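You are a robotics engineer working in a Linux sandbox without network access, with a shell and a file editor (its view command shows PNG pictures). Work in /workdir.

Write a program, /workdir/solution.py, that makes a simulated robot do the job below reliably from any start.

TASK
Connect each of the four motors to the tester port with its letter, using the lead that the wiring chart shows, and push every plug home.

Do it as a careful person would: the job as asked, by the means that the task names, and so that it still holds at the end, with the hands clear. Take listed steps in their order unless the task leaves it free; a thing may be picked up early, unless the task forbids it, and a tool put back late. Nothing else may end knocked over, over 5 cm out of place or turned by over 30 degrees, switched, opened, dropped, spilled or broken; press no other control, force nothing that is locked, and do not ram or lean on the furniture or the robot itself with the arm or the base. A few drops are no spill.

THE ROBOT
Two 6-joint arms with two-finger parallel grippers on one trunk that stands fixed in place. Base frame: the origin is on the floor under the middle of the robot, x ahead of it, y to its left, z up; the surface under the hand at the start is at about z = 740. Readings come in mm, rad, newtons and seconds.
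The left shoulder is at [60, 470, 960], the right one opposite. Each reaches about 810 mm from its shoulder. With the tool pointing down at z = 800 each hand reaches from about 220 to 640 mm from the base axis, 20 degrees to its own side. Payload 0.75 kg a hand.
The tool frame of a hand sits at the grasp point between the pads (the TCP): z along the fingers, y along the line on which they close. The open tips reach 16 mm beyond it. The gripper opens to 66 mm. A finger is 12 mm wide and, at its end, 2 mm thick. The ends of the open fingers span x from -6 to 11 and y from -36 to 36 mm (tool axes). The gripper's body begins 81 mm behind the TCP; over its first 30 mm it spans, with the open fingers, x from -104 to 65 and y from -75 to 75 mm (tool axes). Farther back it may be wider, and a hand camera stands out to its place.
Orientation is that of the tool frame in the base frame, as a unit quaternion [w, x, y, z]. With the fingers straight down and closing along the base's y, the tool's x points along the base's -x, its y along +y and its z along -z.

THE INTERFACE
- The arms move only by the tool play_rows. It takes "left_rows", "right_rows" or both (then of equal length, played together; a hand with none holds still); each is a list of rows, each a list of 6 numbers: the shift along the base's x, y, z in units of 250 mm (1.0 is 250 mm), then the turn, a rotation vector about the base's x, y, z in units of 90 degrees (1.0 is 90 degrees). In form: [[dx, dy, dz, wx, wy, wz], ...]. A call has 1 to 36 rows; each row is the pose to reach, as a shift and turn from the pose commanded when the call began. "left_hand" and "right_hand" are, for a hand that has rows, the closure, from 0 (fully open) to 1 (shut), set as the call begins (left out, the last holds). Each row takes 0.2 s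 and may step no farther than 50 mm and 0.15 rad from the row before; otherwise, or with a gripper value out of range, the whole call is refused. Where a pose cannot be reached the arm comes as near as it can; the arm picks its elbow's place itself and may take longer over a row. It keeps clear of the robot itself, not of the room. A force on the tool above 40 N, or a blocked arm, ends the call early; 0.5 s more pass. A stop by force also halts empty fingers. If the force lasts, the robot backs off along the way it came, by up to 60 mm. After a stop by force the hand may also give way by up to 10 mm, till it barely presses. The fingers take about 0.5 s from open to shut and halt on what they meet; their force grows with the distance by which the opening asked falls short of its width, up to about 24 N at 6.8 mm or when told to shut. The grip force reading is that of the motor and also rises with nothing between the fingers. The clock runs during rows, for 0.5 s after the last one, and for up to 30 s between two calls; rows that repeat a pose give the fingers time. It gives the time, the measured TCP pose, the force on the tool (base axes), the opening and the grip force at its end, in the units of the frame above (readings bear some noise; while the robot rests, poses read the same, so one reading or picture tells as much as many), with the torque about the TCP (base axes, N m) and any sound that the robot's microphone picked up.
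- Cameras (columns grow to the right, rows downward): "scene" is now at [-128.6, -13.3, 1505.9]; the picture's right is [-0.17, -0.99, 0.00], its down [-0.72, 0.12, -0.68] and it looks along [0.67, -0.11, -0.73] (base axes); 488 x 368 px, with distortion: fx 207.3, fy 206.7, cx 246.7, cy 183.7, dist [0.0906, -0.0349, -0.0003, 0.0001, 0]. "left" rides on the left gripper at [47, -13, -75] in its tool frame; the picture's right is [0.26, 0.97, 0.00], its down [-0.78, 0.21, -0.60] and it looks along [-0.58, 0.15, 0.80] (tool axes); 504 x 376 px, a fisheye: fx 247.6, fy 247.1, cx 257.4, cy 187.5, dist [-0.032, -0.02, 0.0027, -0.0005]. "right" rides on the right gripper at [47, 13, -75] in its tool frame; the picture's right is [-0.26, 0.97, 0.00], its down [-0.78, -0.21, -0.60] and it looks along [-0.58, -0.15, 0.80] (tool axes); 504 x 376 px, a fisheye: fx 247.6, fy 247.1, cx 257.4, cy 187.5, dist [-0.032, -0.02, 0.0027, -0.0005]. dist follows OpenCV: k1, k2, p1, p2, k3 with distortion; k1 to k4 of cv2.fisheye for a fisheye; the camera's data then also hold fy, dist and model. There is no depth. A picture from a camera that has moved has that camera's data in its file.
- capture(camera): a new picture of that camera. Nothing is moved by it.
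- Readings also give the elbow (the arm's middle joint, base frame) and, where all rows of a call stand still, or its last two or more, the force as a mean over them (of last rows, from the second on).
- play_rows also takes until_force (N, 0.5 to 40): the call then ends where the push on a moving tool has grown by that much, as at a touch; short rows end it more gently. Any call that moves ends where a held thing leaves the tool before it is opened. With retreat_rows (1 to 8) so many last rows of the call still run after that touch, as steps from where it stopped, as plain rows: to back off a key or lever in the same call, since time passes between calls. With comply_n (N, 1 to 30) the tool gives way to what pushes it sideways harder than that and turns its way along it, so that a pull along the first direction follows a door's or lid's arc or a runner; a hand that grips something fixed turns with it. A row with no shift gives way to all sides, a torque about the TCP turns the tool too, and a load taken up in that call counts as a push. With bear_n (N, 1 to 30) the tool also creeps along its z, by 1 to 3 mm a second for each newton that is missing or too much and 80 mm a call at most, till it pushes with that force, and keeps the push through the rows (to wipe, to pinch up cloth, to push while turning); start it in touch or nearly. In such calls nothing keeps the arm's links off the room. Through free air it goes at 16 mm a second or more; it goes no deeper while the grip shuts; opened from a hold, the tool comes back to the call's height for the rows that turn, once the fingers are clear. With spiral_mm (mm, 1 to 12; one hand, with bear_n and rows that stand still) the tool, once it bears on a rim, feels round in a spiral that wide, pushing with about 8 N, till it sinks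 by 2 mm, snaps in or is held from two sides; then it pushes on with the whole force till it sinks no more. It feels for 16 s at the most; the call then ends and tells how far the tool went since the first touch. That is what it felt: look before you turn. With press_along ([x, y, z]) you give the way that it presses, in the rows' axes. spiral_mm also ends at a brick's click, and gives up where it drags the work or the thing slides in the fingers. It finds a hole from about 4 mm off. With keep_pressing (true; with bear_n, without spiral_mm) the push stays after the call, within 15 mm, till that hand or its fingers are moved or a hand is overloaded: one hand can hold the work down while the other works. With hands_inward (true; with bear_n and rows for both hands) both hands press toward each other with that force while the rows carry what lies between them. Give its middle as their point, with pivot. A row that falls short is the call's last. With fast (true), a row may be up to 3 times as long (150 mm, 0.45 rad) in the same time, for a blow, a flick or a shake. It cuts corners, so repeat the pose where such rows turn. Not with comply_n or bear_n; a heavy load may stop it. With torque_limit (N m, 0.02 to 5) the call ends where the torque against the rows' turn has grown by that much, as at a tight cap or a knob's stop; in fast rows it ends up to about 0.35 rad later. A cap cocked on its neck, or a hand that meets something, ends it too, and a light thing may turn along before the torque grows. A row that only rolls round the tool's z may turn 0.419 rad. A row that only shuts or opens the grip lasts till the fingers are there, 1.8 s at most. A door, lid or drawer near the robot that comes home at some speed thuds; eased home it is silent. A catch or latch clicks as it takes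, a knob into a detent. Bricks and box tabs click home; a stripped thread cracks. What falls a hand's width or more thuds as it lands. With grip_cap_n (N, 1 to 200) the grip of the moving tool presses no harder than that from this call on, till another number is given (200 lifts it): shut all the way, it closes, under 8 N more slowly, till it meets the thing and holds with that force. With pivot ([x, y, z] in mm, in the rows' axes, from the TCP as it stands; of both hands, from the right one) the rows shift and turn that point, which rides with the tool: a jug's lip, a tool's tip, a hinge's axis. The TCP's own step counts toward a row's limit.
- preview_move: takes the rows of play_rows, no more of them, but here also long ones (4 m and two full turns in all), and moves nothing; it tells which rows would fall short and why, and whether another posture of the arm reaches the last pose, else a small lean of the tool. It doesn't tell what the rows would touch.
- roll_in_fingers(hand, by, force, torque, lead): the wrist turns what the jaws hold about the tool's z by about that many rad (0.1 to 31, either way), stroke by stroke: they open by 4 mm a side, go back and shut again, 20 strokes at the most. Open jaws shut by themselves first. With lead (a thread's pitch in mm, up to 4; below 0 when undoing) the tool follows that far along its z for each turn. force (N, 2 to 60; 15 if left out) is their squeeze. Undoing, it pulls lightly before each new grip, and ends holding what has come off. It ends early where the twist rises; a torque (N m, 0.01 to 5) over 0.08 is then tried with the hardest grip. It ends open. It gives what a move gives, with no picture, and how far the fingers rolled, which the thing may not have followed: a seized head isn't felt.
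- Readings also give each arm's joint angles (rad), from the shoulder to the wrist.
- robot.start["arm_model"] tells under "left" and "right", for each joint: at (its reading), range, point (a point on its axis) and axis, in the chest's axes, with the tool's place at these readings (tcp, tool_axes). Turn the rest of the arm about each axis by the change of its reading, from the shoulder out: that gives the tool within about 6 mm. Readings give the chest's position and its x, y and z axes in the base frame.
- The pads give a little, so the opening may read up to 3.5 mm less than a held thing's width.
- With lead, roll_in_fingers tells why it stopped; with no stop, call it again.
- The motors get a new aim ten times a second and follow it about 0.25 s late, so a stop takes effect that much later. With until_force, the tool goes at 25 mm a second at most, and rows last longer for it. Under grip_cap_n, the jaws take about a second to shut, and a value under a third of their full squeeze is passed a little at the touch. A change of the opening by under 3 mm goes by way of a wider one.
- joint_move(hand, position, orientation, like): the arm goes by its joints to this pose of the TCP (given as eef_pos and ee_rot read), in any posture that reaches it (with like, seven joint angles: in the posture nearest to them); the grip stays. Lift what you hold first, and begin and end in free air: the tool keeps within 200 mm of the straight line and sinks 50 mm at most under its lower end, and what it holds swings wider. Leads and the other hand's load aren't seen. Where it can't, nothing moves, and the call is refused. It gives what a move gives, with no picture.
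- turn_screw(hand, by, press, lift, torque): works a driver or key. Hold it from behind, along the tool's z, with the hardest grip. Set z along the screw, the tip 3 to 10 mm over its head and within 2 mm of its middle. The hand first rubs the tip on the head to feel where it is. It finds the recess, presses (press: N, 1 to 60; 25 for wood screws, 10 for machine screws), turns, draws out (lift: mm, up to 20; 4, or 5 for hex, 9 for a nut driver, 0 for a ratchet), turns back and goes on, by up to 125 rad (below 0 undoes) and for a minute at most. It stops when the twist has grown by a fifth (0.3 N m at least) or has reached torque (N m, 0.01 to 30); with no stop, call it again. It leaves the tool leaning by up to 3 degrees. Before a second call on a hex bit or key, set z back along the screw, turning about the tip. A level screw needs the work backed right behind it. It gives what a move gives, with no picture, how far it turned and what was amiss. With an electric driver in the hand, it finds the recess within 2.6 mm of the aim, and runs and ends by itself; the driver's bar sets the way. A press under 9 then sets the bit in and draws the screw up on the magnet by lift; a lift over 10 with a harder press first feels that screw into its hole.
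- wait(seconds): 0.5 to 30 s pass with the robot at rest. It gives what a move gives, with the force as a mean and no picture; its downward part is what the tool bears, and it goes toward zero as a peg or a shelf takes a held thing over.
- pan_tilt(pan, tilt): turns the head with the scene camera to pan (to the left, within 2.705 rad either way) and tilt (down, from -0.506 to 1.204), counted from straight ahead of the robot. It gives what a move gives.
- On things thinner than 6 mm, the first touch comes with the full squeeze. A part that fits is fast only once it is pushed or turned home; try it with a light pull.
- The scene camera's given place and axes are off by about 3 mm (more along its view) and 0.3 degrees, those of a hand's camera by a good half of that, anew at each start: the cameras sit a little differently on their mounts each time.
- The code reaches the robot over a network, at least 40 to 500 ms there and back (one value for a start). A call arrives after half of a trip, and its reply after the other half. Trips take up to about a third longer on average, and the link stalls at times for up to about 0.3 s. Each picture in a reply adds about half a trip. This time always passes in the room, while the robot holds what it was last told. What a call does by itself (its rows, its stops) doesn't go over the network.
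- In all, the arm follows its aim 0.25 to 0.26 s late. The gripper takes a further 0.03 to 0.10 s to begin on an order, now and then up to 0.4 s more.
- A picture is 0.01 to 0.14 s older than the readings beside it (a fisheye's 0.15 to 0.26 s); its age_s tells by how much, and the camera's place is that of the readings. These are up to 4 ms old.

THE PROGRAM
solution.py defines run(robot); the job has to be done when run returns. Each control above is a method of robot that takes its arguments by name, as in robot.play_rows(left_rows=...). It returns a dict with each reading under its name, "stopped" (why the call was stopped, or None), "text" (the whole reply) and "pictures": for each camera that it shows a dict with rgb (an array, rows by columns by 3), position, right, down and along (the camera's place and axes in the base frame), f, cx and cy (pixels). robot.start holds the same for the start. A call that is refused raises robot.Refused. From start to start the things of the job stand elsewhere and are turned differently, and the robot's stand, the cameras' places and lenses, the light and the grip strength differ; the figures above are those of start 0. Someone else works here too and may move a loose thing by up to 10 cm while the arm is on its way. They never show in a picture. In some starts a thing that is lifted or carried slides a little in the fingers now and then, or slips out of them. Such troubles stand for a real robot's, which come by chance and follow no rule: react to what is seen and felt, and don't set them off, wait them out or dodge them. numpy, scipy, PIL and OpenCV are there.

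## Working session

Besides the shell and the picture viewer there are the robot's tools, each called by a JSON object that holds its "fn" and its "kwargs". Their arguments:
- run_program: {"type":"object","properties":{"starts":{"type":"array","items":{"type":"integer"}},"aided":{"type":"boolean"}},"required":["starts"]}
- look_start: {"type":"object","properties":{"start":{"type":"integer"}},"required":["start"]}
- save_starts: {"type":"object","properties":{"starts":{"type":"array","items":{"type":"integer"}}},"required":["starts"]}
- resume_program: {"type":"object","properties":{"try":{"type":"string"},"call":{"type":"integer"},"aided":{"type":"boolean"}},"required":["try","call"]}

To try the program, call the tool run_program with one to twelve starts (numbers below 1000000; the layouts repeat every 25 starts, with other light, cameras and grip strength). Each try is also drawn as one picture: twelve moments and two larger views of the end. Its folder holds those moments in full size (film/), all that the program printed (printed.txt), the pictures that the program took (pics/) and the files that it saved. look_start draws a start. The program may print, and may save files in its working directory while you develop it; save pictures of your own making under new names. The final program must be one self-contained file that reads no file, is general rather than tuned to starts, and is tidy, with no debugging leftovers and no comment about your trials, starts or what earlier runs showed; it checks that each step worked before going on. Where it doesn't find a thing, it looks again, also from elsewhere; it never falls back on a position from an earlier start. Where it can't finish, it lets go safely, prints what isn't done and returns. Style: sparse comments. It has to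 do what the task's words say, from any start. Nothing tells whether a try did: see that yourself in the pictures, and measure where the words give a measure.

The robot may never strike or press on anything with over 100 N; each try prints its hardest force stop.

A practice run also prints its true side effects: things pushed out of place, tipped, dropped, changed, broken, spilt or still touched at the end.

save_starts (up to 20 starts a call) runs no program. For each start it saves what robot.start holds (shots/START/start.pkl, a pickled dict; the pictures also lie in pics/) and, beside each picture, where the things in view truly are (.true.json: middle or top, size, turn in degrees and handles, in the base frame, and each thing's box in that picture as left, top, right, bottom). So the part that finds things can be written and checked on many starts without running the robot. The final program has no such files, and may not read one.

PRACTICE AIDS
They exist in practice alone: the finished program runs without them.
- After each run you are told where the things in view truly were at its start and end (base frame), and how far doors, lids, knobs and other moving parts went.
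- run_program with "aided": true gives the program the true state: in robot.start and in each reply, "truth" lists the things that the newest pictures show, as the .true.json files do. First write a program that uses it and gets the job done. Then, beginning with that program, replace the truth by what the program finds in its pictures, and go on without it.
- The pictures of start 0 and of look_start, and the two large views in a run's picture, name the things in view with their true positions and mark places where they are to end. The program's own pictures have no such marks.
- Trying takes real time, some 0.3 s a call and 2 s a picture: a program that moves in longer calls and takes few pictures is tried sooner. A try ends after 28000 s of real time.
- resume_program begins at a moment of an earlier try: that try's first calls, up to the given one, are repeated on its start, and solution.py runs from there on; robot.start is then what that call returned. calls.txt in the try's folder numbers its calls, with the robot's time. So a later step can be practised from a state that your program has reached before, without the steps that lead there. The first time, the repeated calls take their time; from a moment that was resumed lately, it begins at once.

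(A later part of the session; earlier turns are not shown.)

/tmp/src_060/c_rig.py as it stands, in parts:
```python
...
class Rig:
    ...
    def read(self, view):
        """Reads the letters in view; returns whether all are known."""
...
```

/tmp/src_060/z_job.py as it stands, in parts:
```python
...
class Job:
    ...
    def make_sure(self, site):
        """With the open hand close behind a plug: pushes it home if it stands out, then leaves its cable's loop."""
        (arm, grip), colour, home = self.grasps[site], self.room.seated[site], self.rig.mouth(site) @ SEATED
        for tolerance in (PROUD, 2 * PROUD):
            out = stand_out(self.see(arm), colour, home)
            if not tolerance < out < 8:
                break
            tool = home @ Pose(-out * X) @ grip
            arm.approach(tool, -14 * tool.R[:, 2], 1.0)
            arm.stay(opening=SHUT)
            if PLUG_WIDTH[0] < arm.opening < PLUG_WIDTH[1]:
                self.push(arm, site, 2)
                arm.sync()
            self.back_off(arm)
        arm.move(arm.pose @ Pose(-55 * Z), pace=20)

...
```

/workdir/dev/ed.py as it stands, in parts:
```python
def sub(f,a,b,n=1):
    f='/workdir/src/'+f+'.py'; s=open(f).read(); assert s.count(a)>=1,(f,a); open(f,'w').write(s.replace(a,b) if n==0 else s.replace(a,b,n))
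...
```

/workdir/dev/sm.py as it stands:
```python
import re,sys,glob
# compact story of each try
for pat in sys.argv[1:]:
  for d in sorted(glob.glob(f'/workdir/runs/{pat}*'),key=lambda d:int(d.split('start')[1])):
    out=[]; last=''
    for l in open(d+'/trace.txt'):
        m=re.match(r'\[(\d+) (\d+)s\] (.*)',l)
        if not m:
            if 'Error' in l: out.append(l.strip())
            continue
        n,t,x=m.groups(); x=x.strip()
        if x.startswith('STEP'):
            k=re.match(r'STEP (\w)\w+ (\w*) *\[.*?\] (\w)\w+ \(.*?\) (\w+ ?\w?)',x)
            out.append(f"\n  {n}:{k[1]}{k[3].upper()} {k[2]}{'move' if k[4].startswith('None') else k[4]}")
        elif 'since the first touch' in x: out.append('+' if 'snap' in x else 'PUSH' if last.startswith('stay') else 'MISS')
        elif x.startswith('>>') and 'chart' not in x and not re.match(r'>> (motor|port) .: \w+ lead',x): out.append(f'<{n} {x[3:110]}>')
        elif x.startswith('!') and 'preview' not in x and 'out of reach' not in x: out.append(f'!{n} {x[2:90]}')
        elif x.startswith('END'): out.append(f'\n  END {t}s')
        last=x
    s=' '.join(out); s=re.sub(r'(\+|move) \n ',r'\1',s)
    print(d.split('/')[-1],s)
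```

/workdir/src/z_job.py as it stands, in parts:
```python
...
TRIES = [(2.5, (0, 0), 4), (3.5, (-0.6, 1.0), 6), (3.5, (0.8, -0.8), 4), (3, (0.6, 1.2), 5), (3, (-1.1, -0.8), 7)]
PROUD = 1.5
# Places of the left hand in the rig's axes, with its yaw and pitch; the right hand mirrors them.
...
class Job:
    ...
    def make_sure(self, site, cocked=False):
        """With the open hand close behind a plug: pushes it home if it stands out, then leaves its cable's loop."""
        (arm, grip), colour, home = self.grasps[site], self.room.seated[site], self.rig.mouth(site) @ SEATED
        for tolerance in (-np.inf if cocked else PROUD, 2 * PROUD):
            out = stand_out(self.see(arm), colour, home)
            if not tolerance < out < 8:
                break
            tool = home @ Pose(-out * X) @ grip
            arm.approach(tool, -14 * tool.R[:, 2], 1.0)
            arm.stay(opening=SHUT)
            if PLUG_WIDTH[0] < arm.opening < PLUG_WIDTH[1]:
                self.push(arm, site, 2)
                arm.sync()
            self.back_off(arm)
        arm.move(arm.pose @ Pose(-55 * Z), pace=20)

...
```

```bash
cd /workdir && cp /tmp/src_060/z_job.py src/z_job.py && python3 - <<'E'
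exec(open('/workdir/dev/ed.py').read())
f='z_job'
sub(f,"PROUD = 1.5","PROUD = 1.0")
sub(f,"for tolerance in (PROUD, 2 * PROUD):","for tolerance in (-np.inf, PROUD):")
sub(f,'''"""With the open hand close behind a plug: pushes it home if it stands out, then leaves its cable's loop."""''','''"""From close behind a plug: grips it anew and presses it home, once more if it still stands out."""''')
E
diff /tmp/src_060/z_job.py src/z_job.py; dev/mk.sh d; cat src/g_plan.py
```

```text
6c6
< PROUD = 1.5
---
> PROUD = 1.0
297c297
<         """With the open hand close behind a plug: pushes it home if it stands out, then leaves its cable's loop."""
---
>         """From close behind a plug: grips it anew and presses it home, once more if it still stands out."""
299c299
<         for tolerance in (PROUD, 2 * PROUD):
---
>         for tolerance in (-np.inf, PROUD):
1873 solution.py
OPEN, AJAR, SHUT = 66, 26, 0
PLUG_WIDTH, ROLLED_WIDTH, CABLE_WIDTH = (14.6, 17.4), (9.0, 21.5), (0.5, 6.5)
TILTS = {'motor': (35, 28, 41, 20, 14), 'port': (36, 41)}
TRAIL, LIFT, DRAG = 340, 45, 22
# A hand that comes from the far side of a lead's motor is apt to get the cable wound round it.
CROSSING_OVER = 0.5
# A cable that is lifted through the loop of a finished lead is apt to pull that out of its socket.
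HOOKING = 7
Grasp = namedtuple('Grasp', 'arm tilt twist lean')
Step = namedtuple('Step', 'colour place grasp site spot by_cable', defaults=(None, None, False))


def hover(tool):
    return (tool @ Pose(-20 * Z)).shifted(25 * Z)


def standoff(mouth, grip):
    return mouth @ TOUCHING @ Pose(-18 * X) @ grip @ Pose(-30 * Z)


def bearing(direction):
    return np.arctan2(direction[1], direction[0])


def heading(pose):
    return bearing(pose.R[:, 0])


def wrapped(angle):
    return (angle + np.pi) % (2 * np.pi) - np.pi


def tail(plug):
    """The point from which a plug's cable is free to bend."""
    return plug(-40 * X)


def trailed(plug, *path):
    """Where a loose plug gets to while the lead's other plug is carried through these poses."""
    place, angle = plug.p[:2], heading(plug)
    for a, b in zip(path, path[1:]):
        for hand in np.linspace(tail(a), tail(b), 5)[1:, :2]:
            pull = max(norm(place - hand) - TRAIL, 0)
            angle += wrapped(bearing(place - hand) - angle) * (1 - np.exp(-pull / 60))
            place = place - pull * unit(place - hand)
    return lying(place, angle)


def leeway(arm, *poses):
    """The least joint margin at these neighbouring poses of the tool."""
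    q = np.array([arm.joints_for(pose) for pose in poses])
    return -1 if np.ptp(q, axis=0).max() > 1.5 else min(map(arm.chain.margin, q))


def long_way(arm, start, goal):
    """Whether the hand makes nearly half a turn or more between two poses, which winds a cable round it."""
    axes = [arm.tool_at(q).R for q in np.linspace(arm.joints_for(start), arm.joints_for(goal), 4)]
    return sum(norm(rotvec(a.T @ b)) for a, b in zip(axes, axes[1:])) > 2.8


def winding(arm, goal, origin):
    """How far round the fingers a cable that comes from this origin lies once the hand has swept to the goal."""
    path = [arm.q] + arm.sweep(goal, 30 * Z)
    return abs(np.unwrap([bearing(arm.tool_at(q).inv()(origin)) for q in path])[-1])


class Planner:
    """Chooses which plug to take next, with which hand, and where to."""

    def __init__(self, arms, room, wiring):
        self.arms, self.room, self.rig, self.wiring = arms, room, room.rig, wiring
        self.history, self.setbacks, self.covers = [], [], {}

    def sites(self, colour):
        return [self.rig.site(kind, self.wiring[colour]) for kind in ('motor', 'port')]

    def anchor(self, colour):
        """The plug by which a lead is already tied to the rig, or None."""
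        return next((self.rig.mouth(site) @ SEATED for site in self.sites(colour) if site in self.room.seated), None)

    def can_insert(self, arm, site, grip, least=0.06):
        mouth = self.rig.mouth(site)
        return (leeway(arm, standoff(mouth, grip), mouth @ SEATED @ grip) > least
                and self.room.clearance(mouth @ SEATED @ grip, PLUG_WIDTH[1]) > 0.5)

    def can_take(self, grasp, pose, least=0.07, room=7):
        tool = pose @ hold(*grasp[1:])
        return (leeway(grasp.arm, hover(tool), tool, tool.shifted(LIFT * Z)) > least
                and all(self.room.clearance(t, AJAR) > room for t in (tool, tool.shifted(14 * Z), hover(tool))))

    def inserters(self, site):
        options = [(arm, tilt) for tilt in TILTS[site.kind] for arm in self.arms]
        return [(arm, tilt) for arm, tilt in options if self.can_insert(arm, site, hold(tilt))]

    def tries(self, colour, pose, like=lambda step: True):
        return sum(step.colour == colour and norm(step.place.p - pose.p) < 25 and like(step) for step in self.setbacks)

    def begun(self, colour):
        return any(step.colour == colour for step in self.history)

    def queue(self, bench):
        """The unfinished leads: one that is begun comes first, then those on top, then those nearest the rig."""
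        def merit(colour):
            setbacks = sum(step.colour == colour for step in self.setbacks)
            covers = len(self.covers.get(colour, ()))
            return bench.lane(colour) + 900 * self.begun(colour) - 300 * covers - 130 * setbacks
        return sorted(filter(self.room.unplugged, LEADS), key=merit, reverse=True)

    def steps(self, bench):
        """The steps that could be taken next, the most promising first."""
        for colour in self.queue(bench):
            for options in Prospects(self, bench, colour).rounds():
                yield from (step for _, step in sorted(options, key=first))


class Prospects:
    """What can be done with one lead as it lies; costs count roughly in extra moves."""

    def __init__(self, planner, bench, colour):
        self.planner, self.bench, self.colour = planner, bench, colour
        self.rig, self.room = planner.rig, planner.room
        self.anchor, self.plugs = planner.anchor(colour), bench.plugs(colour)
        self.sites = [site for site in planner.sites(colour) if site not in self.room.seated]
        self.inserters = {site: planner.inserters(site) for site in self.sites}
        self.side = np.sign(MOTOR_Y[planner.sites(colour)[0].index])
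        self.shifts = sum(step.colour == colour and not step.site for step in planner.history)
        self.takers = {site: [(arm, hold(tilt)) for arm, tilt in self.inserters[site] if tilt in (20, 36, 41)]
                       for site in self.sites}

    def rounds(self):
        """Lists of costs and steps; the dearer kinds are only worked out if no cheap step will do."""
        options = []
        for kind, limit in ((self.insertions, 1.5), (self.relocations, 4.5)):
            options += [option for plug in self.plugs for option in self.weigh(plug, kind)]
            yield [option for option in options if option[0] < limit]
            options = [option for option in options if option[0] >= limit]
        yield options + list(self.tows())

    def weigh(self, plug, kind):
        place, tries = plug.pose, self.planner.tries
        other, site = None, self.sites[0]
        if not self.anchor:
            other = next((p.pose for p in self.plugs if p is not plug), place @ Pose(-385 * X, rot(np.pi * Z)))
            site = self.sites[int((other.p[1] - place.p[1]) * MOTOR_Y[site.index] > 0)]
        doubt = 10 * max(0.8 - plug.score, 0) + 0.6 * tries(self.colour, place)
        doubt += min(self.bench.clutter(self.colour, place, 16) / 150, 0.6)
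        doubt += np.interp(self.room.snag(place.p), (-12, 0, 30, 45), (0, 1.2, 1.2, 0))
        for cost, step in kind(place, site, other):
            alike = tries(self.colour, place, lambda failed: bool(failed.site) == bool(step.site))
            same = tries(self.colour, place, lambda failed: failed.grasp == step.grasp)
            yield cost + doubt + 0.6 * alike + 0.6 * same, step

    def trouble(self, plug, site):
        """What it would cost to get a plug that lies like this to its socket."""
        reach = min((np.interp(min(leeway(arm, plug @ Pose(0 * X, rot(Z * turn)) @ grip) for turn in (-0.2, 0.2)),
                               (-0.35, 0.05, 0.3), (1.5, 0.9, 0)) + CROSSING_OVER * (arm.sign != self.side)
                     for arm, grip in self.takers[site]), default=1.5)
        depth = self.rig.pose.inv()(plug.p)[0]
        return (reach + min(self.bench.clutter(self.colour, plug, 24) / 200, 1)
                + np.interp(self.room.snag(plug.p, self.rig.mouth(site).p), (-50, 0, 40), (0, 1.3, 1.8))
                + np.interp(depth, (-340, -305, -115, -85, -60, -35), (2, 0, 0, 0.4, 1.2, 2.5)))

    def insertions(self, place, site, other):
        grasps, mouth = [], self.rig.mouth(site)
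        for lean, twist, (arm, tilt) in product((0, 9, -9), (0, 8, -8), self.inserters[site]):
            if self.planner.can_take(grasp := Grasp(arm, tilt, twist, lean), place):
                tool = place @ hold(*grasp[1:])
                grasps.append((abs(lean) / 40 + abs(twist) / 100 + TILTS[site.kind].index(tilt) / 50
                               + CROSSING_OVER * (arm.sign != self.side)
                               + 2 * max(0.2 - leeway(arm, tool, hover(tool)), 0), grasp))
        for cost, grasp in sorted(grasps, key=first)[:5]:
            extra, via = 0, None
            cost += HOOKING * (self.room.snag(place.p, mouth.p) > 0)
            if site.kind == 'motor':
                cost += 2.5 * long_way(grasp.arm, place @ hold(*grasp[1:]), standoff(mouth, hold(grasp.tilt)))
            if other and site.kind == 'port':
                extra = 2.5 + self.trouble(other, self.sites[0])
            elif other:
                extra, via = self.draw(grasp, place, other)
            yield cost + extra, Step(self.colour, place, grasp, site, via)

    def draw(self, grasp, place, other):
        """A detour on the way to the motor that draws the lead's other plug to where it can be taken."""
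        motor, port = self.sites
        goal, grip = self.rig.mouth(motor) @ SEATED, hold(grasp.tilt)
        options = [(self.trouble(trailed(other, place, goal), port), None)]
        lengths = range(30, 300, 20) if self.room.snag(place.p) <= 0 else []
        for length, turn in product(lengths, np.arange(-40, 41, 10) * DEG):
            point = place.p + rot(Z * turn) @ unit(place.p - other.p) * length
            via = lying(point, bearing(point - other.p)).shifted(LIFT * Z)
            if abs(point[1] - self.rig.pose.p[1]) < 360 and 220 < point[0] < self.rig.pose.p[0] - 60:
                cost = self.trouble(trailed(other, place, via, goal), port) + 0.05 + length / 600 + 0.3 * abs(turn)
                options.append((cost, via))
        for cost, via in sorted(options, key=first):
            if not via or (leeway(grasp.arm, place @ grip, via @ grip) > 0.05
                           and self.room.clearance(via @ grip, AJAR, grip) > 10):
                return 0.6 * cost, via

    def places(self):
        return self.rig.pose(lattice((-305, -270, 0), (-95, 270, 0), 30))

    def spots(self, place, site, other):
        """Where a plug would stay put and be easy to take, with the cost, best first."""
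        spots = []
        for point in self.places():
            if other:
                end = trailed(other, place, lying(point, bearing(point - other.p)))
                angle, span = bearing(point - end.p), norm((point - end.p)[:2])
                cost = max(min(norm(place.p - other.p), 360) - span, 0) / 100
            else:
                away = (point - tail(self.anchor))[:2]
                angle, span = bearing(away), norm(away) + 50 * abs(self.anchor.R[2, 0])
                angle += 0.5 * wrapped(angle - np.pi) * abs(self.anchor.R[0, 0])
                cost = max(250 - span, 0) / 100 + (span > TRAIL - 45)
            if cost >= 1 or norm(point - place.p) < 30:
                continue
            cost += norm(point - place.p) / 500
            cost += 0.5 * sum(step.colour == self.colour and not step.site and norm(step.spot.p - point) < 45
                              for step in self.planner.history)
            if other:
                far = self.sites[site == self.sites[0]]
                cost += (0.3 if far.kind == 'port' else 1.3) * self.trouble(end, far)
            weight = 0.3 if other and site.kind == 'port' else 1.3
            for turn in np.array([0, 25, -25, 50, -50]) * DEG:
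                spot = lying(point, angle + turn)
                spots.append((cost + 0.8 * turn ** 2 + weight * self.trouble(spot, site), spot))
        return sorted(spots, key=first)

    def moves(self, place, spots, leans):
        """Grasps that can shift something from its place to one of the spots: cost, grasp and spot."""
        can_take, options = self.planner.can_take, []
        for lean, twist, tilt, arm in product(leans, (0, 180), (0, 15, -15, 30, -30), self.planner.arms):
            grasp, grip = Grasp(arm, tilt, twist, lean), hold(tilt, twist, lean)
            if options and abs(lean) > abs(options[0][1].lean):
                break
            if can_take(grasp, place):
                fitting = ((cost, spot) for cost, spot in spots[:250]
                           if can_take(grasp, spot, 0.1) and not long_way(arm, place @ grip, spot @ grip))
                for cost, spot in islice(fitting, 1):
                    cost += abs(tilt) / 150 + twist / 900 + abs(lean) / 40 + 3 * max(0.2 - leeway(arm, place @ grip), 0)
                    options.append((cost, grasp, spot))
        return options

    def relocations(self, place, site, other):
        for cost, grasp, spot in self.moves(place, self.spots(place, site, other), (0, 9, -9, 16, -16, 24, -24)):
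            cost += 0.2 * self.shifts + HOOKING * (self.room.snag(place.p, spot.p) > 0)
            yield 1 + cost, Step(self.colour, place, grasp, spot=spot)

    def tows(self):
        """Ways to draw a plug that cannot be taken, or is not seen, into the open by its cable."""
        stretches = [place for place in self.bench.stretches(self.colour) if self.room.snag(place.p) < -15]
        ends = [plug.pose.p for plug in self.plugs]
        if stretches and len(ends) < len(self.sites) and (ends or self.anchor):
            known = ends[0] if ends else self.anchor.p
            ends.append(max((s.p for s in stretches), key=lambda p: norm(p - known)))
        for end in ends:
            site = min(self.sites, key=lambda site: norm(self.rig.mouth(site).p - end))
            stretches.sort(key=lambda s: abs(norm(s.p - end) - 50) + 60 * self.planner.tries(self.colour, s))
            for place in stretches[:4]:
                for cost, grasp, spot in self.moves(place, self.towing_spots(place, end, site), (0, 12, -12)):
                    cost += self.planner.tries(self.colour, place) - self.trouble(lying(end, heading(place)), site)
                    yield 5 + cost + 0.3 * self.shifts, Step(self.colour, place, grasp, None, spot, True)

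    def towing_spots(self, place, end, site):
        """Where to drag this piece of cable so that the plug at its end follows; with the cost, best first."""
        length, spots = norm(place.p - end), []
        tie = tail(self.anchor) if self.anchor else None
        for goal in self.places():
            if self.anchor and norm(goal - tie) > max(TRAIL - 90 - length, norm(place.p - tie)):
                continue
            if norm(end - goal) > length + 50 and max(map(self.room.snag, np.linspace(place.p, goal, 8))) < -15:
                angle = bearing(end - goal)
                turn = wrapped(2 * (angle - heading(place))) / 2
                spots.append((self.trouble(lying(goal + unit(end - goal) * length, angle), site)
                              + norm(goal - place.p) / 200, lying(goal, heading(place) + turn)))
        return sorted(spots, key=first)
```

{"fn": "run_program", "kwargs": {"starts": [125,126,127,129,130,132,135,137,140,141,143,144]}}

```text
start 125: the program ran to its end; ended at 712 s after 359 calls; force stops 0; side effects: none; picture: runs/062_start125/film.png
truly, at the start (base frame, mm): blue motor lead middle [275.0, 10.0, 743.0]; blue motor plug middle [257.0, 201.0, 746.0], turned 5.0 degrees; blue motor plug middle [292.0, -181.0, 746.0], turned -175.0 degrees; red motor lead middle [359.0, 33.0, 743.0]; red motor plug middle [376.0, 224.0, 746.0], turned -5.0 degrees; red motor plug middle [342.0, -158.0, 746.0], turned 175.0 degrees; yellow motor lead middle [394.0, -132.0, 743.0]; yellow motor plug middle [368.0, 58.0, 746.0], turned 8.0 degrees; yellow motor plug middle [420.0, -322.0, 746.0], turned -172.0 degrees; green motor lead middle [447.0, -46.0, 744.0]; green motor plug middle [499.0, 139.0, 746.0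], turned -14.0 degrees; green motor plug middle [382.0, -226.0, 746.0], turned 156.0 degrees; towel tray middle [440.0, 455.0, 752.0], turned -90.0 degrees; fan bridge middle [305.0, -470.0, 750.0], turned -87.0 degrees; control board middle [455.0, -435.0, 750.0], turned -93.0 degrees
truly, at the end (base frame, mm): blue motor lead middle [470.0, -123.0, 795.0]; blue motor plug middle [539.0, -29.0, 785.0], turned 90.0 degrees; blue motor plug middle [505.0, -220.0, 779.0], turned -90.0 degrees; red motor lead middle [457.0, 84.0, 781.0]; red motor plug middle [505.0, 118.0, 779.0], turned -91.0 degrees; red motor plug middle [540.0, 47.0, 784.0], turned 87.0 degrees; yellow motor lead middle [467.0, -98.0, 780.0]; yellow motor plug middle [540.0, -66.0, 784.0], turned 89.0 degrees; yellow motor plug middle [505.0, -137.0, 779.0], turned -90.0 degrees; green motor lead middle [486.0, 106.0, 778.0]; green motor plug middle [505.0, 200.0, 779.0], turned -90.0 degrees; green motor plug middle [540.0, 9.0, 784.0], turned 91.0 degrees; control board middle [455.0, -435.0, 750.0], turned -93.0 degrees; towel tray middle [440.0, 455.0, 752.0], turned -90.0 degrees; fan bridge middle [305.0, -470.0, 750.0], turned -87.0 degrees; wiring chart middle [720.0, -5.0, 873.0], turned -96.0 degrees

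start 126: the program ran to its end; ended at 863 s after 426 calls; force stops 0; side effects: none; picture: runs/062_start126/film.png
truly, at the start (base frame, mm): blue motor lead middle [407.0, 48.0, 743.0]; blue motor plug middle [458.0, 233.0, 746.0], turned -15.0 degrees; blue motor plug middle [357.0, -138.0, 746.0], turned 164.0 degrees; red motor lead middle [343.0, 130.0, 743.0]; red motor plug middle [349.0, 322.0, 746.0], turned -2.0 degrees; red motor plug middle [337.0, -61.0, 746.0], turned 178.0 degrees; yellow motor lead middle [429.0, 53.0, 744.0]; yellow motor plug middle [391.0, 239.0, 746.0], turned 3.0 degrees; yellow motor plug middle [472.0, -132.0, 746.0], turned -176.0 degrees; green motor lead middle [477.0, 106.0, 743.0]; green motor plug middle [469.0, 298.0, 746.0], turned 6.0 degrees; green motor plug middle [484.0, -86.0, 746.0], turned -178.0 degrees; towel tray middle [440.0, 555.0, 752.0], turned -90.0 degrees; fan bridge middle [305.0, -370.0, 750.0], turned -87.0 degrees; control board middle [455.0, -335.0, 750.0], turned -93.0 degrees
truly, at the end (base frame, mm): blue motor lead middle [473.0, -23.0, 799.0]; blue motor plug middle [540.0, 71.0, 784.0], turned 87.0 degrees; blue motor plug middle [505.0, -119.0, 779.0], turned -90.0 degrees; red motor lead middle [458.0, 181.0, 779.0]; red motor plug middle [505.0, 218.0, 779.0], turned -90.0 degrees; red motor plug middle [540.0, 147.0, 784.0], turned 90.0 degrees; yellow motor lead middle [466.0, -2.0, 792.0]; yellow motor plug middle [540.0, 33.0, 784.0], turned 88.0 degrees; yellow motor plug middle [505.0, -38.0, 779.0], turned -90.0 degrees; green motor lead middle [485.0, 211.0, 780.0]; green motor plug middle [505.0, 300.0, 779.0], turned -90.0 degrees; green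 motor plug middle [540.0, 109.0, 784.0], turned 88.0 degrees; control board middle [455.0, -335.0, 750.0], turned -93.0 degrees; fan bridge middle [305.0, -370.0, 750.0], turned -87.0 degrees; towel tray middle [440.0, 555.0, 752.0], turned -90.0 degrees; wiring chart middle [717.0, 101.0, 873.0], turned -98.0 degrees

start 127: the program ran to its end; ended at 724 s after 380 calls; force stops 0; side effects: none; picture: runs/062_start127/film.png
truly, at the start (base frame, mm): blue motor lead middle [262.0, 82.0, 743.0]; blue motor plug middle [242.0, 273.0, 746.0], turned 6.0 degrees; blue motor plug middle [282.0, -109.0, 746.0], turned -174.0 degrees; red motor lead middle [319.0, 52.0, 743.0]; red motor plug middle [280.0, 240.0, 746.0], turned 12.0 degrees; red motor plug middle [358.0, -136.0, 746.0], turned -168.0 degrees; yellow motor lead middle [411.0, -79.0, 743.0]; yellow motor plug middle [383.0, 111.0, 746.0], turned 8.0 degrees; yellow motor plug middle [439.0, -269.0, 746.0], turned -172.0 degrees; green motor lead middle [450.0, -19.0, 743.0]; green motor plug middle [452.0, 172.0, 746.0], turned 0.0 degrees; green motor plug middle [449.0, -212.0, 746.0], turned 180.0 degrees; fan bridge middle [305.0, -420.0, 750.0], turned -87.0 degrees; control board middle [455.0, -385.0, 750.0], turned -93.0 degrees
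truly, at the end (base frame, mm): blue motor lead middle [475.0, -73.0, 797.0]; blue motor plug middle [540.0, 21.0, 784.0], turned 91.0 degrees; blue motor plug middle [505.0, -170.0, 779.0], turned -90.0 degrees; red motor lead middle [457.0, 134.0, 781.0]; red motor plug middle [505.0, 168.0, 779.0], turned -90.0 degrees; red motor plug middle [539.0, 97.0, 784.0], turned 89.0 degrees; yellow motor lead middle [461.0, -51.0, 779.0]; yellow motor plug middle [539.0, -17.0, 784.0], turned 91.0 degrees; yellow motor plug middle [505.0, -88.0, 779.0], turned -89.0 degrees; green motor lead middle [483.0, 157.0, 779.0]; green motor plug middle [504.0, 250.0, 780.0], turned -90.0 degrees; green motor plug middle [540.0, 59.0, 784.0], turned 89.0 degrees; control board middle [455.0, -385.0, 750.0], turned -93.0 degrees; fan bridge middle [305.0, -420.0, 750.0], turned -87.0 degrees; towel tray middle [440.0, 505.0, 752.0], turned -90.0 degrees; wiring chart middle [747.0, -28.0, 873.0], turned -87.0 degrees

start 129: the program ran to its end; ended at 708 s after 355 calls; force stops 0; side effects: none; picture: runs/062_start129/film.png
truly, at the start (base frame, mm): blue motor lead middle [302.0, -139.0, 743.0]; blue motor plug middle [364.0, 43.0, 746.0], turned -19.0 degrees; blue motor plug middle [239.0, -320.0, 746.0], turned 161.0 degrees; red motor lead middle [349.0, 32.0, 743.0]; red motor plug middle [349.0, 224.0, 746.0], turned 0.0 degrees; red motor plug middle [349.0, -160.0, 746.0], turned 180.0 degrees; yellow motor lead middle [383.0, -108.0, 744.0]; yellow motor plug middle [418.0, 80.0, 746.0], turned -14.0 degrees; yellow motor plug middle [360.0, -299.0, 746.0], turned 174.0 degrees; green motor lead middle [397.0, -38.0, 743.0]; green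 motor plug middle [368.0, 151.0, 746.0], turned 4.0 degrees; green motor plug middle [425.0, -228.0, 746.0], turned -174.0 degrees; control board middle [455.0, -435.0, 750.0], turned -93.0 degrees; fan bridge middle [305.0, -470.0, 750.0], turned -87.0 degrees; wiring chart middle [741.0, -86.0, 873.0], turned -80.0 degrees
truly, at the end (base frame, mm): blue motor lead middle [472.0, -124.0, 795.0]; blue motor plug middle [540.0, -29.0, 784.0], turned 90.0 degrees; blue motor plug middle [505.0, -220.0, 779.0], turned -89.0 degrees; red motor lead middle [457.0, 81.0, 779.0]; red motor plug middle [505.0, 118.0, 779.0], turned -90.0 degrees; red motor plug middle [540.0, 47.0, 784.0], turned 89.0 degrees; yellow motor lead middle [465.0, -99.0, 779.0]; yellow motor plug middle [540.0, -67.0, 784.0], turned 90.0 degrees; yellow motor plug middle [505.0, -138.0, 779.0], turned -90.0 degrees; green motor lead middle [484.0, 106.0, 779.0]; green motor plug middle [505.0, 200.0, 779.0], turned -90.0 degrees; green motor plug middle [540.0, 9.0, 784.0], turned 89.0 degrees; control board middle [455.0, -435.0, 750.0], turned -93.0 degrees; towel tray middle [440.0, 455.0, 752.0], turned -90.0 degrees; fan bridge middle [305.0, -470.0, 750.0], turned -87.0 degrees; wiring chart middle [741.0, -86.0, 873.0], turned -80.0 degrees

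start 130: the program ran to its end; ended at 836 s after 385 calls; force stops 0; side effects: none; picture: runs/062_start130/film.png
truly, at the start (base frame, mm): blue motor lead middle [261.0, -2.0, 743.0]; blue motor plug middle [259.0, 190.0, 746.0], turned 0.0 degrees; blue motor plug middle [262.0, -194.0, 746.0], turned -180.0 degrees; red motor lead middle [339.0, 15.0, 743.0]; red motor plug middle [326.0, 207.0, 746.0], turned 5.0 degrees; red motor plug middle [348.0, -176.0, 746.0], turned -178.0 degrees; yellow motor lead middle [371.0, -73.0, 743.0]; yellow motor plug middle [388.0, 118.0, 746.0], turned -5.0 degrees; yellow motor plug middle [354.0, -264.0, 746.0], turned 174.0 degrees; green motor lead middle [449.0, -84.0, 743.0]; green motor plug middle [479.0, 105.0, 746.0], turned -9.0 degrees; green motor plug middle [418.0, -274.0, 746.0], turned 171.0 degrees; control board middle [455.0, -435.0, 750.0], turned -93.0 degrees; fan bridge middle [305.0, -470.0, 750.0], turned -87.0 degrees; wiring chart middle [713.0, -140.0, 873.0], turned -96.0 degrees
truly, at the end (base frame, mm): blue motor lead middle [475.0, -123.0, 795.0]; blue motor plug middle [540.0, -29.0, 784.0], turned 90.0 degrees; blue motor plug middle [505.0, -220.0, 779.0], turned -90.0 degrees; red motor lead middle [458.0, 83.0, 779.0]; red motor plug middle [505.0, 118.0, 779.0], turned -92.0 degrees; red motor plug middle [540.0, 47.0, 784.0], turned 90.0 degrees; yellow motor lead middle [464.0, -100.0, 779.0]; yellow motor plug middle [540.0, -67.0, 784.0], turned 90.0 degrees; yellow motor plug middle [505.0, -138.0, 779.0], turned -90.0 degrees; green motor lead middle [485.0, 106.0, 778.0]; green motor plug middle [505.0, 200.0, 779.0], turned -90.0 degrees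; green motor plug middle [540.0, 9.0, 784.0], turned 89.0 degrees; control board middle [455.0, -435.0, 750.0], turned -93.0 degrees; towel tray middle [440.0, 455.0, 752.0], turned -90.0 degrees; fan bridge middle [305.0, -470.0, 750.0], turned -87.0 degrees; wiring chart middle [713.0, -140.0, 873.0], turned -96.0 degrees

start 132: the program ran to its end; ended at 711 s after 387 calls; force stops 0; side effects: none; picture: runs/062_start132/film.png
truly, at the start (base frame, mm): blue motor lead middle [305.0, 2.0, 743.0]; blue motor plug middle [308.0, 194.0, 746.0], turned -1.0 degrees; blue motor plug middle [301.0, -190.0, 746.0], turned 179.0 degrees; red motor lead middle [366.0, 0.0, 743.0]; red motor plug middle [362.0, 193.0, 746.0], turned 1.0 degrees; red motor plug middle [370.0, -191.0, 746.0], turned -179.0 degrees; yellow motor lead middle [404.0, -110.0, 743.0]; yellow motor plug middle [408.0, 82.0, 746.0], turned -1.0 degrees; yellow motor plug middle [400.0, -302.0, 746.0], turned 179.0 degrees; green motor lead middle [475.0, -26.0, 743.0]; green motor plug middle [443.0, 163.0, 746.0], turned 10.0 degrees; green motor plug middle [507.0, -216.0, 746.0], turned -170.0 degrees; control board middle [455.0, -485.0, 750.0], turned -93.0 degrees; fan bridge middle [305.0, -520.0, 750.0], turned -87.0 degrees; wiring chart middle [721.0, -60.0, 873.0], turned -74.0 degrees; towel tray middle [440.0, 405.0, 752.0], turned -90.0 degrees
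truly, at the end (base frame, mm): blue motor lead middle [472.0, -174.0, 795.0]; blue motor plug middle [539.0, -79.0, 784.0], turned 90.0 degrees; blue motor plug middle [505.0, -270.0, 779.0], turned -90.0 degrees; red motor lead middle [457.0, 32.0, 780.0]; red motor plug middle [505.0, 68.0, 779.0], turned -90.0 degrees; red motor plug middle [540.0, -3.0, 784.0], turned 90.0 degrees; yellow motor lead middle [461.0, -150.0, 779.0]; yellow motor plug middle [539.0, -117.0, 784.0], turned 89.0 degrees; yellow motor plug middle [505.0, -188.0, 779.0], turned -90.0 degrees; green motor lead middle [485.0, 56.0, 778.0]; green motor plug middle [505.0, 150.0, 779.0], turned -90.0 degrees; green motor plug middle [540.0, -41.0, 784.0], turned 90.0 degrees; towel tray middle [440.0, 405.0, 752.0], turned -90.0 degrees; control board middle [455.0, -485.0, 750.0], turned -93.0 degrees; fan bridge middle [305.0, -520.0, 750.0], turned -87.0 degrees; wiring chart middle [721.0, -60.0, 873.0], turned -74.0 degrees

start 135: the program ran to its end; ended at 899 s after 448 calls; force stops 0; side effects: none; picture: runs/062_start135/film.png
truly, at the start (base frame, mm): blue motor lead middle [293.0, -9.0, 743.0]; blue motor plug middle [297.0, 183.0, 746.0], turned -1.0 degrees; blue motor plug middle [288.0, -201.0, 746.0], turned 179.0 degrees; red motor lead middle [348.0, -107.0, 743.0]; red motor plug middle [340.0, 85.0, 746.0], turned 2.0 degrees; red motor plug middle [356.0, -299.0, 746.0], turned -178.0 degrees; yellow motor lead middle [450.0, -101.0, 743.0]; yellow motor plug middle [393.0, 83.0, 746.0], turned 18.0 degrees; yellow motor plug middle [509.0, -284.0, 746.0], turned -162.0 degrees; green motor lead middle [495.0, 48.0, 743.0];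 green motor plug middle [508.0, 239.0, 746.0], turned -4.0 degrees; green motor plug middle [490.0, -144.0, 746.0], turned -179.0 degrees; control board middle [455.0, -435.0, 750.0], turned -93.0 degrees; wiring chart middle [766.0, -60.0, 873.0], turned -89.0 degrees; fan bridge middle [305.0, -470.0, 750.0], turned -87.0 degrees; towel tray middle [440.0, 455.0, 752.0], turned -90.0 degrees
truly, at the end (base frame, mm): blue motor lead middle [474.0, -124.0, 795.0]; blue motor plug middle [540.0, -29.0, 784.0], turned 91.0 degrees; blue motor plug middle [505.0, -220.0, 779.0], turned -90.0 degrees; red motor lead middle [458.0, 82.0, 779.0]; red motor plug middle [505.0, 118.0, 779.0], turned -91.0 degrees; red motor plug middle [540.0, 48.0, 784.0], turned 88.0 degrees; yellow motor lead middle [462.0, -100.0, 780.0]; yellow motor plug middle [539.0, -67.0, 784.0], turned 90.0 degrees; yellow motor plug middle [505.0, -138.0, 779.0], turned -90.0 degrees; green motor lead middle [486.0, 106.0, 780.0]; green motor plug middle [505.0, 200.0, 779.0], turned -90.0 degrees; green motor plug middle [540.0, 9.0, 784.0], turned 91.0 degrees; control board middle [455.0, -435.0, 750.0], turned -93.0 degrees; towel tray middle [440.0, 455.0, 752.0], turned -90.0 degrees; fan bridge middle [305.0, -470.0, 750.0], turned -87.0 degrees; wiring chart middle [766.0, -60.0, 873.0], turned -89.0 degrees

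start 137: the program ran to its end; ended at 747 s after 361 calls; force stops 0; side effects: none; picture: runs/062_start137/film.png
truly, at the start (base frame, mm): blue motor lead middle [279.0, -7.0, 743.0]; blue motor plug middle [270.0, 184.0, 746.0], turned 5.0 degrees; blue motor plug middle [261.0, -196.0, 746.0], turned 166.0 degrees; red motor lead middle [312.0, -94.0, 743.0]; red motor plug middle [316.0, 98.0, 746.0], turned -1.0 degrees; red motor plug middle [308.0, -285.0, 746.0], turned 179.0 degrees; yellow motor lead middle [398.0, -100.0, 743.0]; yellow motor plug middle [377.0, 89.0, 746.0], turned -1.0 degrees; yellow motor plug middle [417.0, -289.0, 746.0], turned 179.0 degrees; green motor lead middle [412.0, -45.0, 744.0]; green motor plug middle [425.0, 139.0, 746.0], turned 15.0 degrees; green motor plug middle [337.0, -220.0, 746.0], turned 152.0 degrees; towel tray middle [440.0, 405.0, 752.0], turned -90.0 degrees
truly, at the end (base frame, mm): blue motor lead middle [473.0, -173.0, 795.0]; blue motor plug middle [540.0, -79.0, 784.0], turned 90.0 degrees; blue motor plug middle [505.0, -270.0, 779.0], turned -90.0 degrees; red motor lead middle [458.0, 32.0, 780.0]; red motor plug middle [505.0, 68.0, 779.0], turned -91.0 degrees; red motor plug middle [540.0, -3.0, 784.0], turned 88.0 degrees; yellow motor lead middle [464.0, -149.0, 780.0]; yellow motor plug middle [540.0, -117.0, 784.0], turned 92.0 degrees; yellow motor plug middle [505.0, -188.0, 779.0], turned -90.0 degrees; green motor lead middle [485.0, 56.0, 781.0]; green motor plug middle [505.0, 150.0, 779.0], turned -90.0 degrees; green motor plug middle [540.0, -41.0, 784.0], turned 91.0 degrees; control board middle [455.0, -485.0, 750.0], turned -93.0 degrees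; towel tray middle [440.0, 405.0, 752.0], turned -90.0 degrees; fan bridge middle [305.0, -520.0, 750.0], turned -87.0 degrees; wiring chart middle [730.0, -120.0, 873.0], turned -84.0 degrees

start 140: the program ran to its end; ended at 773 s after 410 calls; force stops 0; side effects: none; picture: runs/062_start140/film.png
truly, at the start (base frame, mm): blue motor lead middle [285.0, -131.0, 743.0]; blue motor plug middle [265.0, 60.0, 746.0], turned 6.0 degrees; blue motor plug middle [306.0, -322.0, 746.0], turned -174.0 degrees; red motor lead middle [461.0, -63.0, 743.0]; red motor plug middle [460.0, 128.0, 746.0], turned -3.0 degrees; red motor plug middle [459.0, -253.0, 746.0], turned 176.0 degrees; yellow motor lead middle [450.0, -67.0, 744.0]; yellow motor plug middle [500.0, 118.0, 746.0], turned -10.0 degrees; yellow motor plug middle [407.0, -253.0, 746.0], turned 173.0 degrees; green motor lead middle [414.0, 40.0, 743.0]; green motor plug middle [407.0, 232.0, 746.0], turned 2.0 degrees; green motor plug middle [417.0, -152.0, 749.0], turned 180.0 degrees; control board middle [455.0, -435.0, 750.0], turned -93.0 degrees; fan bridge middle [305.0, -470.0, 750.0], turned -87.0 degrees; wiring chart middle [710.0, -69.0, 873.0], turned -100.0 degrees
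truly, at the end (base frame, mm): blue motor lead middle [474.0, -123.0, 795.0]; blue motor plug middle [540.0, -29.0, 784.0], turned 91.0 degrees; blue motor plug middle [505.0, -220.0, 779.0], turned -90.0 degrees; red motor lead middle [463.0, 79.0, 778.0]; red motor plug middle [505.0, 118.0, 779.0], turned -91.0 degrees; red motor plug middle [540.0, 47.0, 784.0], turned 90.0 degrees; yellow motor lead middle [462.0, -96.0, 778.0]; yellow motor plug middle [540.0, -67.0, 784.0], turned 88.0 degrees; yellow motor plug middle [505.0, -138.0, 779.0], turned -90.0 degrees; green motor lead middle [478.0, 106.0, 786.0]; green motor plug middle [505.0, 200.0, 779.0], turned -89.0 degrees; green motor plug middle [540.0, 9.0, 784.0], turned 89.0 degrees; control board middle [455.0, -435.0, 750.0], turned -93.0 degrees; towel tray middle [440.0, 455.0, 752.0], turned -90.0 degrees; fan bridge middle [305.0, -470.0, 750.0], turned -87.0 degrees; wiring chart middle [710.0, -69.0, 873.0], turned -100.0 degrees

start 141: the program ran to its end; ended at 991 s after 438 calls; force stops 0; side effects: none; picture: runs/062_start141/film.png
truly, at the start (base frame, mm): blue motor lead middle [252.0, 50.0, 743.0]; blue motor plug middle [279.0, 241.0, 746.0], turned -8.0 degrees; blue motor plug middle [225.0, -139.0, 746.0], turned 172.0 degrees; red motor lead middle [307.0, 29.0, 743.0]; red motor plug middle [340.0, 218.0, 746.0], turned -10.0 degrees; red motor plug middle [274.0, -160.0, 746.0], turned 170.0 degrees; yellow motor lead middle [413.0, 5.0, 743.0]; yellow motor plug middle [468.0, 189.0, 746.0], turned -17.0 degrees; yellow motor plug middle [358.0, -179.0, 746.0], turned 163.0 degrees; green motor lead middle [482.0, 99.0, 743.0]; green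 motor plug middle [489.0, 291.0, 746.0], turned -2.0 degrees; green motor plug middle [475.0, -93.0, 746.0], turned 178.0 degrees; control board middle [455.0, -385.0, 750.0], turned -93.0 degrees; fan bridge middle [305.0, -420.0, 750.0], turned -87.0 degrees; towel tray middle [440.0, 505.0, 752.0], turned -90.0 degrees; wiring chart middle [709.0, 56.0, 873.0], turned -85.0 degrees
truly, at the end (base frame, mm): blue motor lead middle [470.0, -73.0, 794.0]; blue motor plug middle [539.0, 21.0, 784.0], turned 90.0 degrees; blue motor plug middle [505.0, -170.0, 779.0], turned -90.0 degrees; red motor lead middle [459.0, 133.0, 780.0]; red motor plug middle [505.0, 168.0, 779.0], turned -90.0 degrees; red motor plug middle [540.0, 97.0, 784.0], turned 88.0 degrees; yellow motor lead middle [461.0, -49.0, 778.0]; yellow motor plug middle [539.0, -17.0, 784.0], turned 90.0 degrees; yellow motor plug middle [505.0, -88.0, 779.0], turned -90.0 degrees; green motor lead middle [484.0, 157.0, 777.0]; green motor plug middle [505.0, 250.0, 779.0], turned -90.0 degrees; green motor plug middle [540.0, 59.0, 784.0], turned 88.0 degrees; control board middle [455.0, -385.0, 750.0], turned -93.0 degrees; fan bridge middle [305.0, -420.0, 750.0], turned -87.0 degrees; towel tray middle [440.0, 505.0, 752.0], turned -90.0 degrees; wiring chart middle [709.0, 56.0, 873.0], turned -85.0 degrees

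start 143: the program ran to its end; ended at 701 s after 373 calls; force stops 0; side effects: none; picture: runs/062_start143/film.png
truly, at the start (base frame, mm): blue motor lead middle [327.0, -38.0, 743.0]; blue motor plug middle [307.0, 153.0, 746.0], turned 6.0 degrees; blue motor plug middle [346.0, -229.0, 746.0], turned -174.0 degrees; red motor lead middle [398.0, -23.0, 743.0]; red motor plug middle [372.0, 167.0, 746.0], turned 5.0 degrees; red motor plug middle [437.0, -211.0, 746.0], turned -166.0 degrees; yellow motor lead middle [358.0, 59.0, 743.0]; yellow motor plug middle [322.0, 247.0, 746.0], turned 12.0 degrees; yellow motor plug middle [398.0, -129.0, 746.0], turned -168.0 degrees; green motor lead middle [478.0, -3.0, 743.0]; green motor plug middle [483.0, 189.0, 746.0], turned -2.0 degrees; green motor plug middle [473.0, -195.0, 746.0], turned 178.0 degrees; towel tray middle [440.0, 505.0, 752.0], turned -90.0 degrees; wiring chart middle [713.0, 96.0, 873.0], turned -88.0 degrees
truly, at the end (base frame, mm): blue motor lead middle [474.0, -73.0, 800.0]; blue motor plug middle [540.0, 21.0, 784.0], turned 89.0 degrees; blue motor plug middle [505.0, -170.0, 780.0], turned -90.0 degrees; red motor lead middle [456.0, 135.0, 780.0]; red motor plug middle [505.0, 168.0, 779.0], turned -90.0 degrees; red motor plug middle [539.0, 97.0, 784.0], turned 90.0 degrees; yellow motor lead middle [462.0, -51.0, 783.0]; yellow motor plug middle [540.0, -16.0, 784.0], turned 87.0 degrees; yellow motor plug middle [505.0, -88.0, 780.0], turned -89.0 degrees; green motor lead middle [483.0, 157.0, 779.0]; green motor plug middle [505.0, 250.0, 779.0], turned -90.0 degrees; green motor plug middle [540.0, 59.0, 784.0], turned 88.0 degrees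; control board middle [455.0, -385.0, 750.0], turned -93.0 degrees; fan bridge middle [305.0, -420.0, 750.0], turned -87.0 degrees; towel tray middle [440.0, 505.0, 752.0], turned -90.0 degrees; wiring chart middle [713.0, 96.0, 873.0], turned -88.0 degrees

start 144: the program ran to its end; ended at 686 s after 337 calls; force stops 0; side effects: none; picture: runs/062_start144/film.png
truly, at the start (base frame, mm): blue motor lead middle [301.0, -16.0, 743.0]; blue motor plug middle [305.0, 176.0, 746.0], turned -1.0 degrees; blue motor plug middle [296.0, -208.0, 746.0], turned 179.0 degrees; red motor lead middle [354.0, 44.0, 743.0]; red motor plug middle [380.0, 234.0, 746.0], turned -8.0 degrees; red motor plug middle [329.0, -147.0, 746.0], turned 172.0 degrees; yellow motor lead middle [447.0, -125.0, 744.0]; yellow motor plug middle [468.0, 65.0, 746.0], turned -12.0 degrees; yellow motor plug middle [442.0, -317.0, 746.0], turned 178.0 degrees; green motor lead middle [457.0, -8.0, 743.0]; green motor plug middle [429.0, 181.0, 746.0], turned 3.0 degrees; green motor plug middle [492.0, -196.0, 746.0], turned -173.0 degrees; control board middle [455.0, -435.0, 750.0], turned -93.0 degrees; fan bridge middle [305.0, -470.0, 750.0], turned -87.0 degrees; wiring chart middle [713.0, 12.0, 873.0], turned -82.0 degrees; towel tray middle [440.0, 455.0, 752.0], turned -90.0 degrees
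truly, at the end (base frame, mm): blue motor lead middle [472.0, -123.0, 795.0]; blue motor plug middle [539.0, -29.0, 784.0], turned 90.0 degrees; blue motor plug middle [505.0, -220.0, 779.0], turned -90.0 degrees; red motor lead middle [456.0, 82.0, 780.0]; red motor plug middle [505.0, 118.0, 779.0], turned -91.0 degrees; red motor plug middle [539.0, 47.0, 784.0], turned 89.0 degrees; yellow motor lead middle [461.0, -101.0, 778.0]; yellow motor plug middle [539.0, -67.0, 784.0], turned 90.0 degrees; yellow motor plug middle [505.0, -138.0, 779.0], turned -88.0 degrees; green motor lead middle [483.0, 107.0, 779.0]; green motor plug middle [505.0, 200.0, 779.0], turned -90.0 degrees; green motor plug middle [540.0, 9.0, 784.0], turned 89.0 degrees; control board middle [455.0, -435.0, 750.0], turned -93.0 degrees; fan bridge middle [305.0, -470.0, 750.0], turned -87.0 degrees; towel tray middle [440.0, 455.0, 752.0], turned -90.0 degrees; wiring chart middle [713.0, 12.0, 873.0], turned -82.0 degrees
```

```bash
cd /workdir && python3 dev/sm.py 062 | tr -d '\n' | sed 's/ PUSH *//g; s/062_/\n062_/g' | cut -c1-420; echo; grep -h ">>" runs/062_*/trace.txt | grep -v "chart:\|>> motor\|>> port" | cut -c1-150
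```

```text
062_start125   30:gR move 46:gL motor Y +88:gL port Y +135:yR motor E +172:yR port E +209:rL motor X +249:rL port X +288:bR motor Z +320:bR port Z +END 712s
062_start126   34:gL move 50:gL motor Y +84:gL port Y   106:gL port Y   128:gL port Y <137 green lead: the fingers closed to 0.0 mm>   143:gL port Y +184:yR motor E +227:yL port E +269:bR motor Z +308:bL port Z +347:rL motor X +383:rL port X +END 863s
062_start127   26:gL motor Y +66:gL port Y +113:yR motor E +157:yR port E MISS +219:rL motor X +258:rL port X +295:bR motor Z +332:bL port Z +END 724s
062_start129   42:yR motor E +81:yR port E +126:gL motor Y +166:gL port Y +210:bR motor Z +245:bR port Z +278:rL motor X +318:rL port X +END 708s
062_start130   26:gL motor Y +61:gL port Y +108:yR motor E +146:yR port E +186:rL motor X +236:rL port X +285:bR motor Z +329:bR port Z +END 836s
062_start132   26:gL motor Y +75:gR port Y +116:yR motor E +160:yR port E +198:rL motor X +256:rL port X +300:bR motor Z +349:bR port Z +END 711s
062_start135   30:gR move <44 green lead: the right hand fell short of its goal>   51:gR move 65:gL motor Y +113:gL port Y <122 green lead: the plug has shifted too far in the fingers>   131:gL port Y +164:yR move 178:yR motor E +220:yR port E +262:rL motor X +300:rL port X +349:bR motor Z +385:bR port Z <396 blue lead: the plug has shifted too far in the fingers>   404:bR port Z +END 899s
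062_start137   30:gL motor Y +65:gR port Y +103:yR motor E +145:yR port E +191:rL motor X +233:rL port X +271:bR motor Z +304:bR port Z MISS +END 747s
062_start140   42:gL motor Y +80:gL port Y +131:yR motor E +PUSH   180:yR port E +217:rL motor X MISS +270:rR move 286:rL port X +333:bR motor Z +368:bR port Z +END 773s
062_start141   30:gL move 46:gL motor Y +80:gL port Y +116:yR motor E +172:yR port E +222:rL motor X +254:rL port X +299:bL move 330:bL move 347:bL move 361:bR motor Z +397:bR port Z +END 991s
062_start143   26:gL move 48:gL motor Y +86:gL port Y +131:rL motor X +165:rL port X +214:yR motor E +250:yR port E +293:bR motor Z +335:bL port Z +END 701s
062_start144   34:yR motor E +68:yR port E +113:gL motor Y +149:gL port Y +185:rL motor X +219:rL port X +261:bR motor Z +295:bR port Z +END 686s

[137 272s] >> green lead: the fingers closed to 0.0 mm
[44 91s] >> green lead: the right hand fell short of its goal
[122 233s] >> green lead: the plug has shifted too far in the fingers
[396 772s] >> blue lead: the plug has shifted too far in the fingers
```

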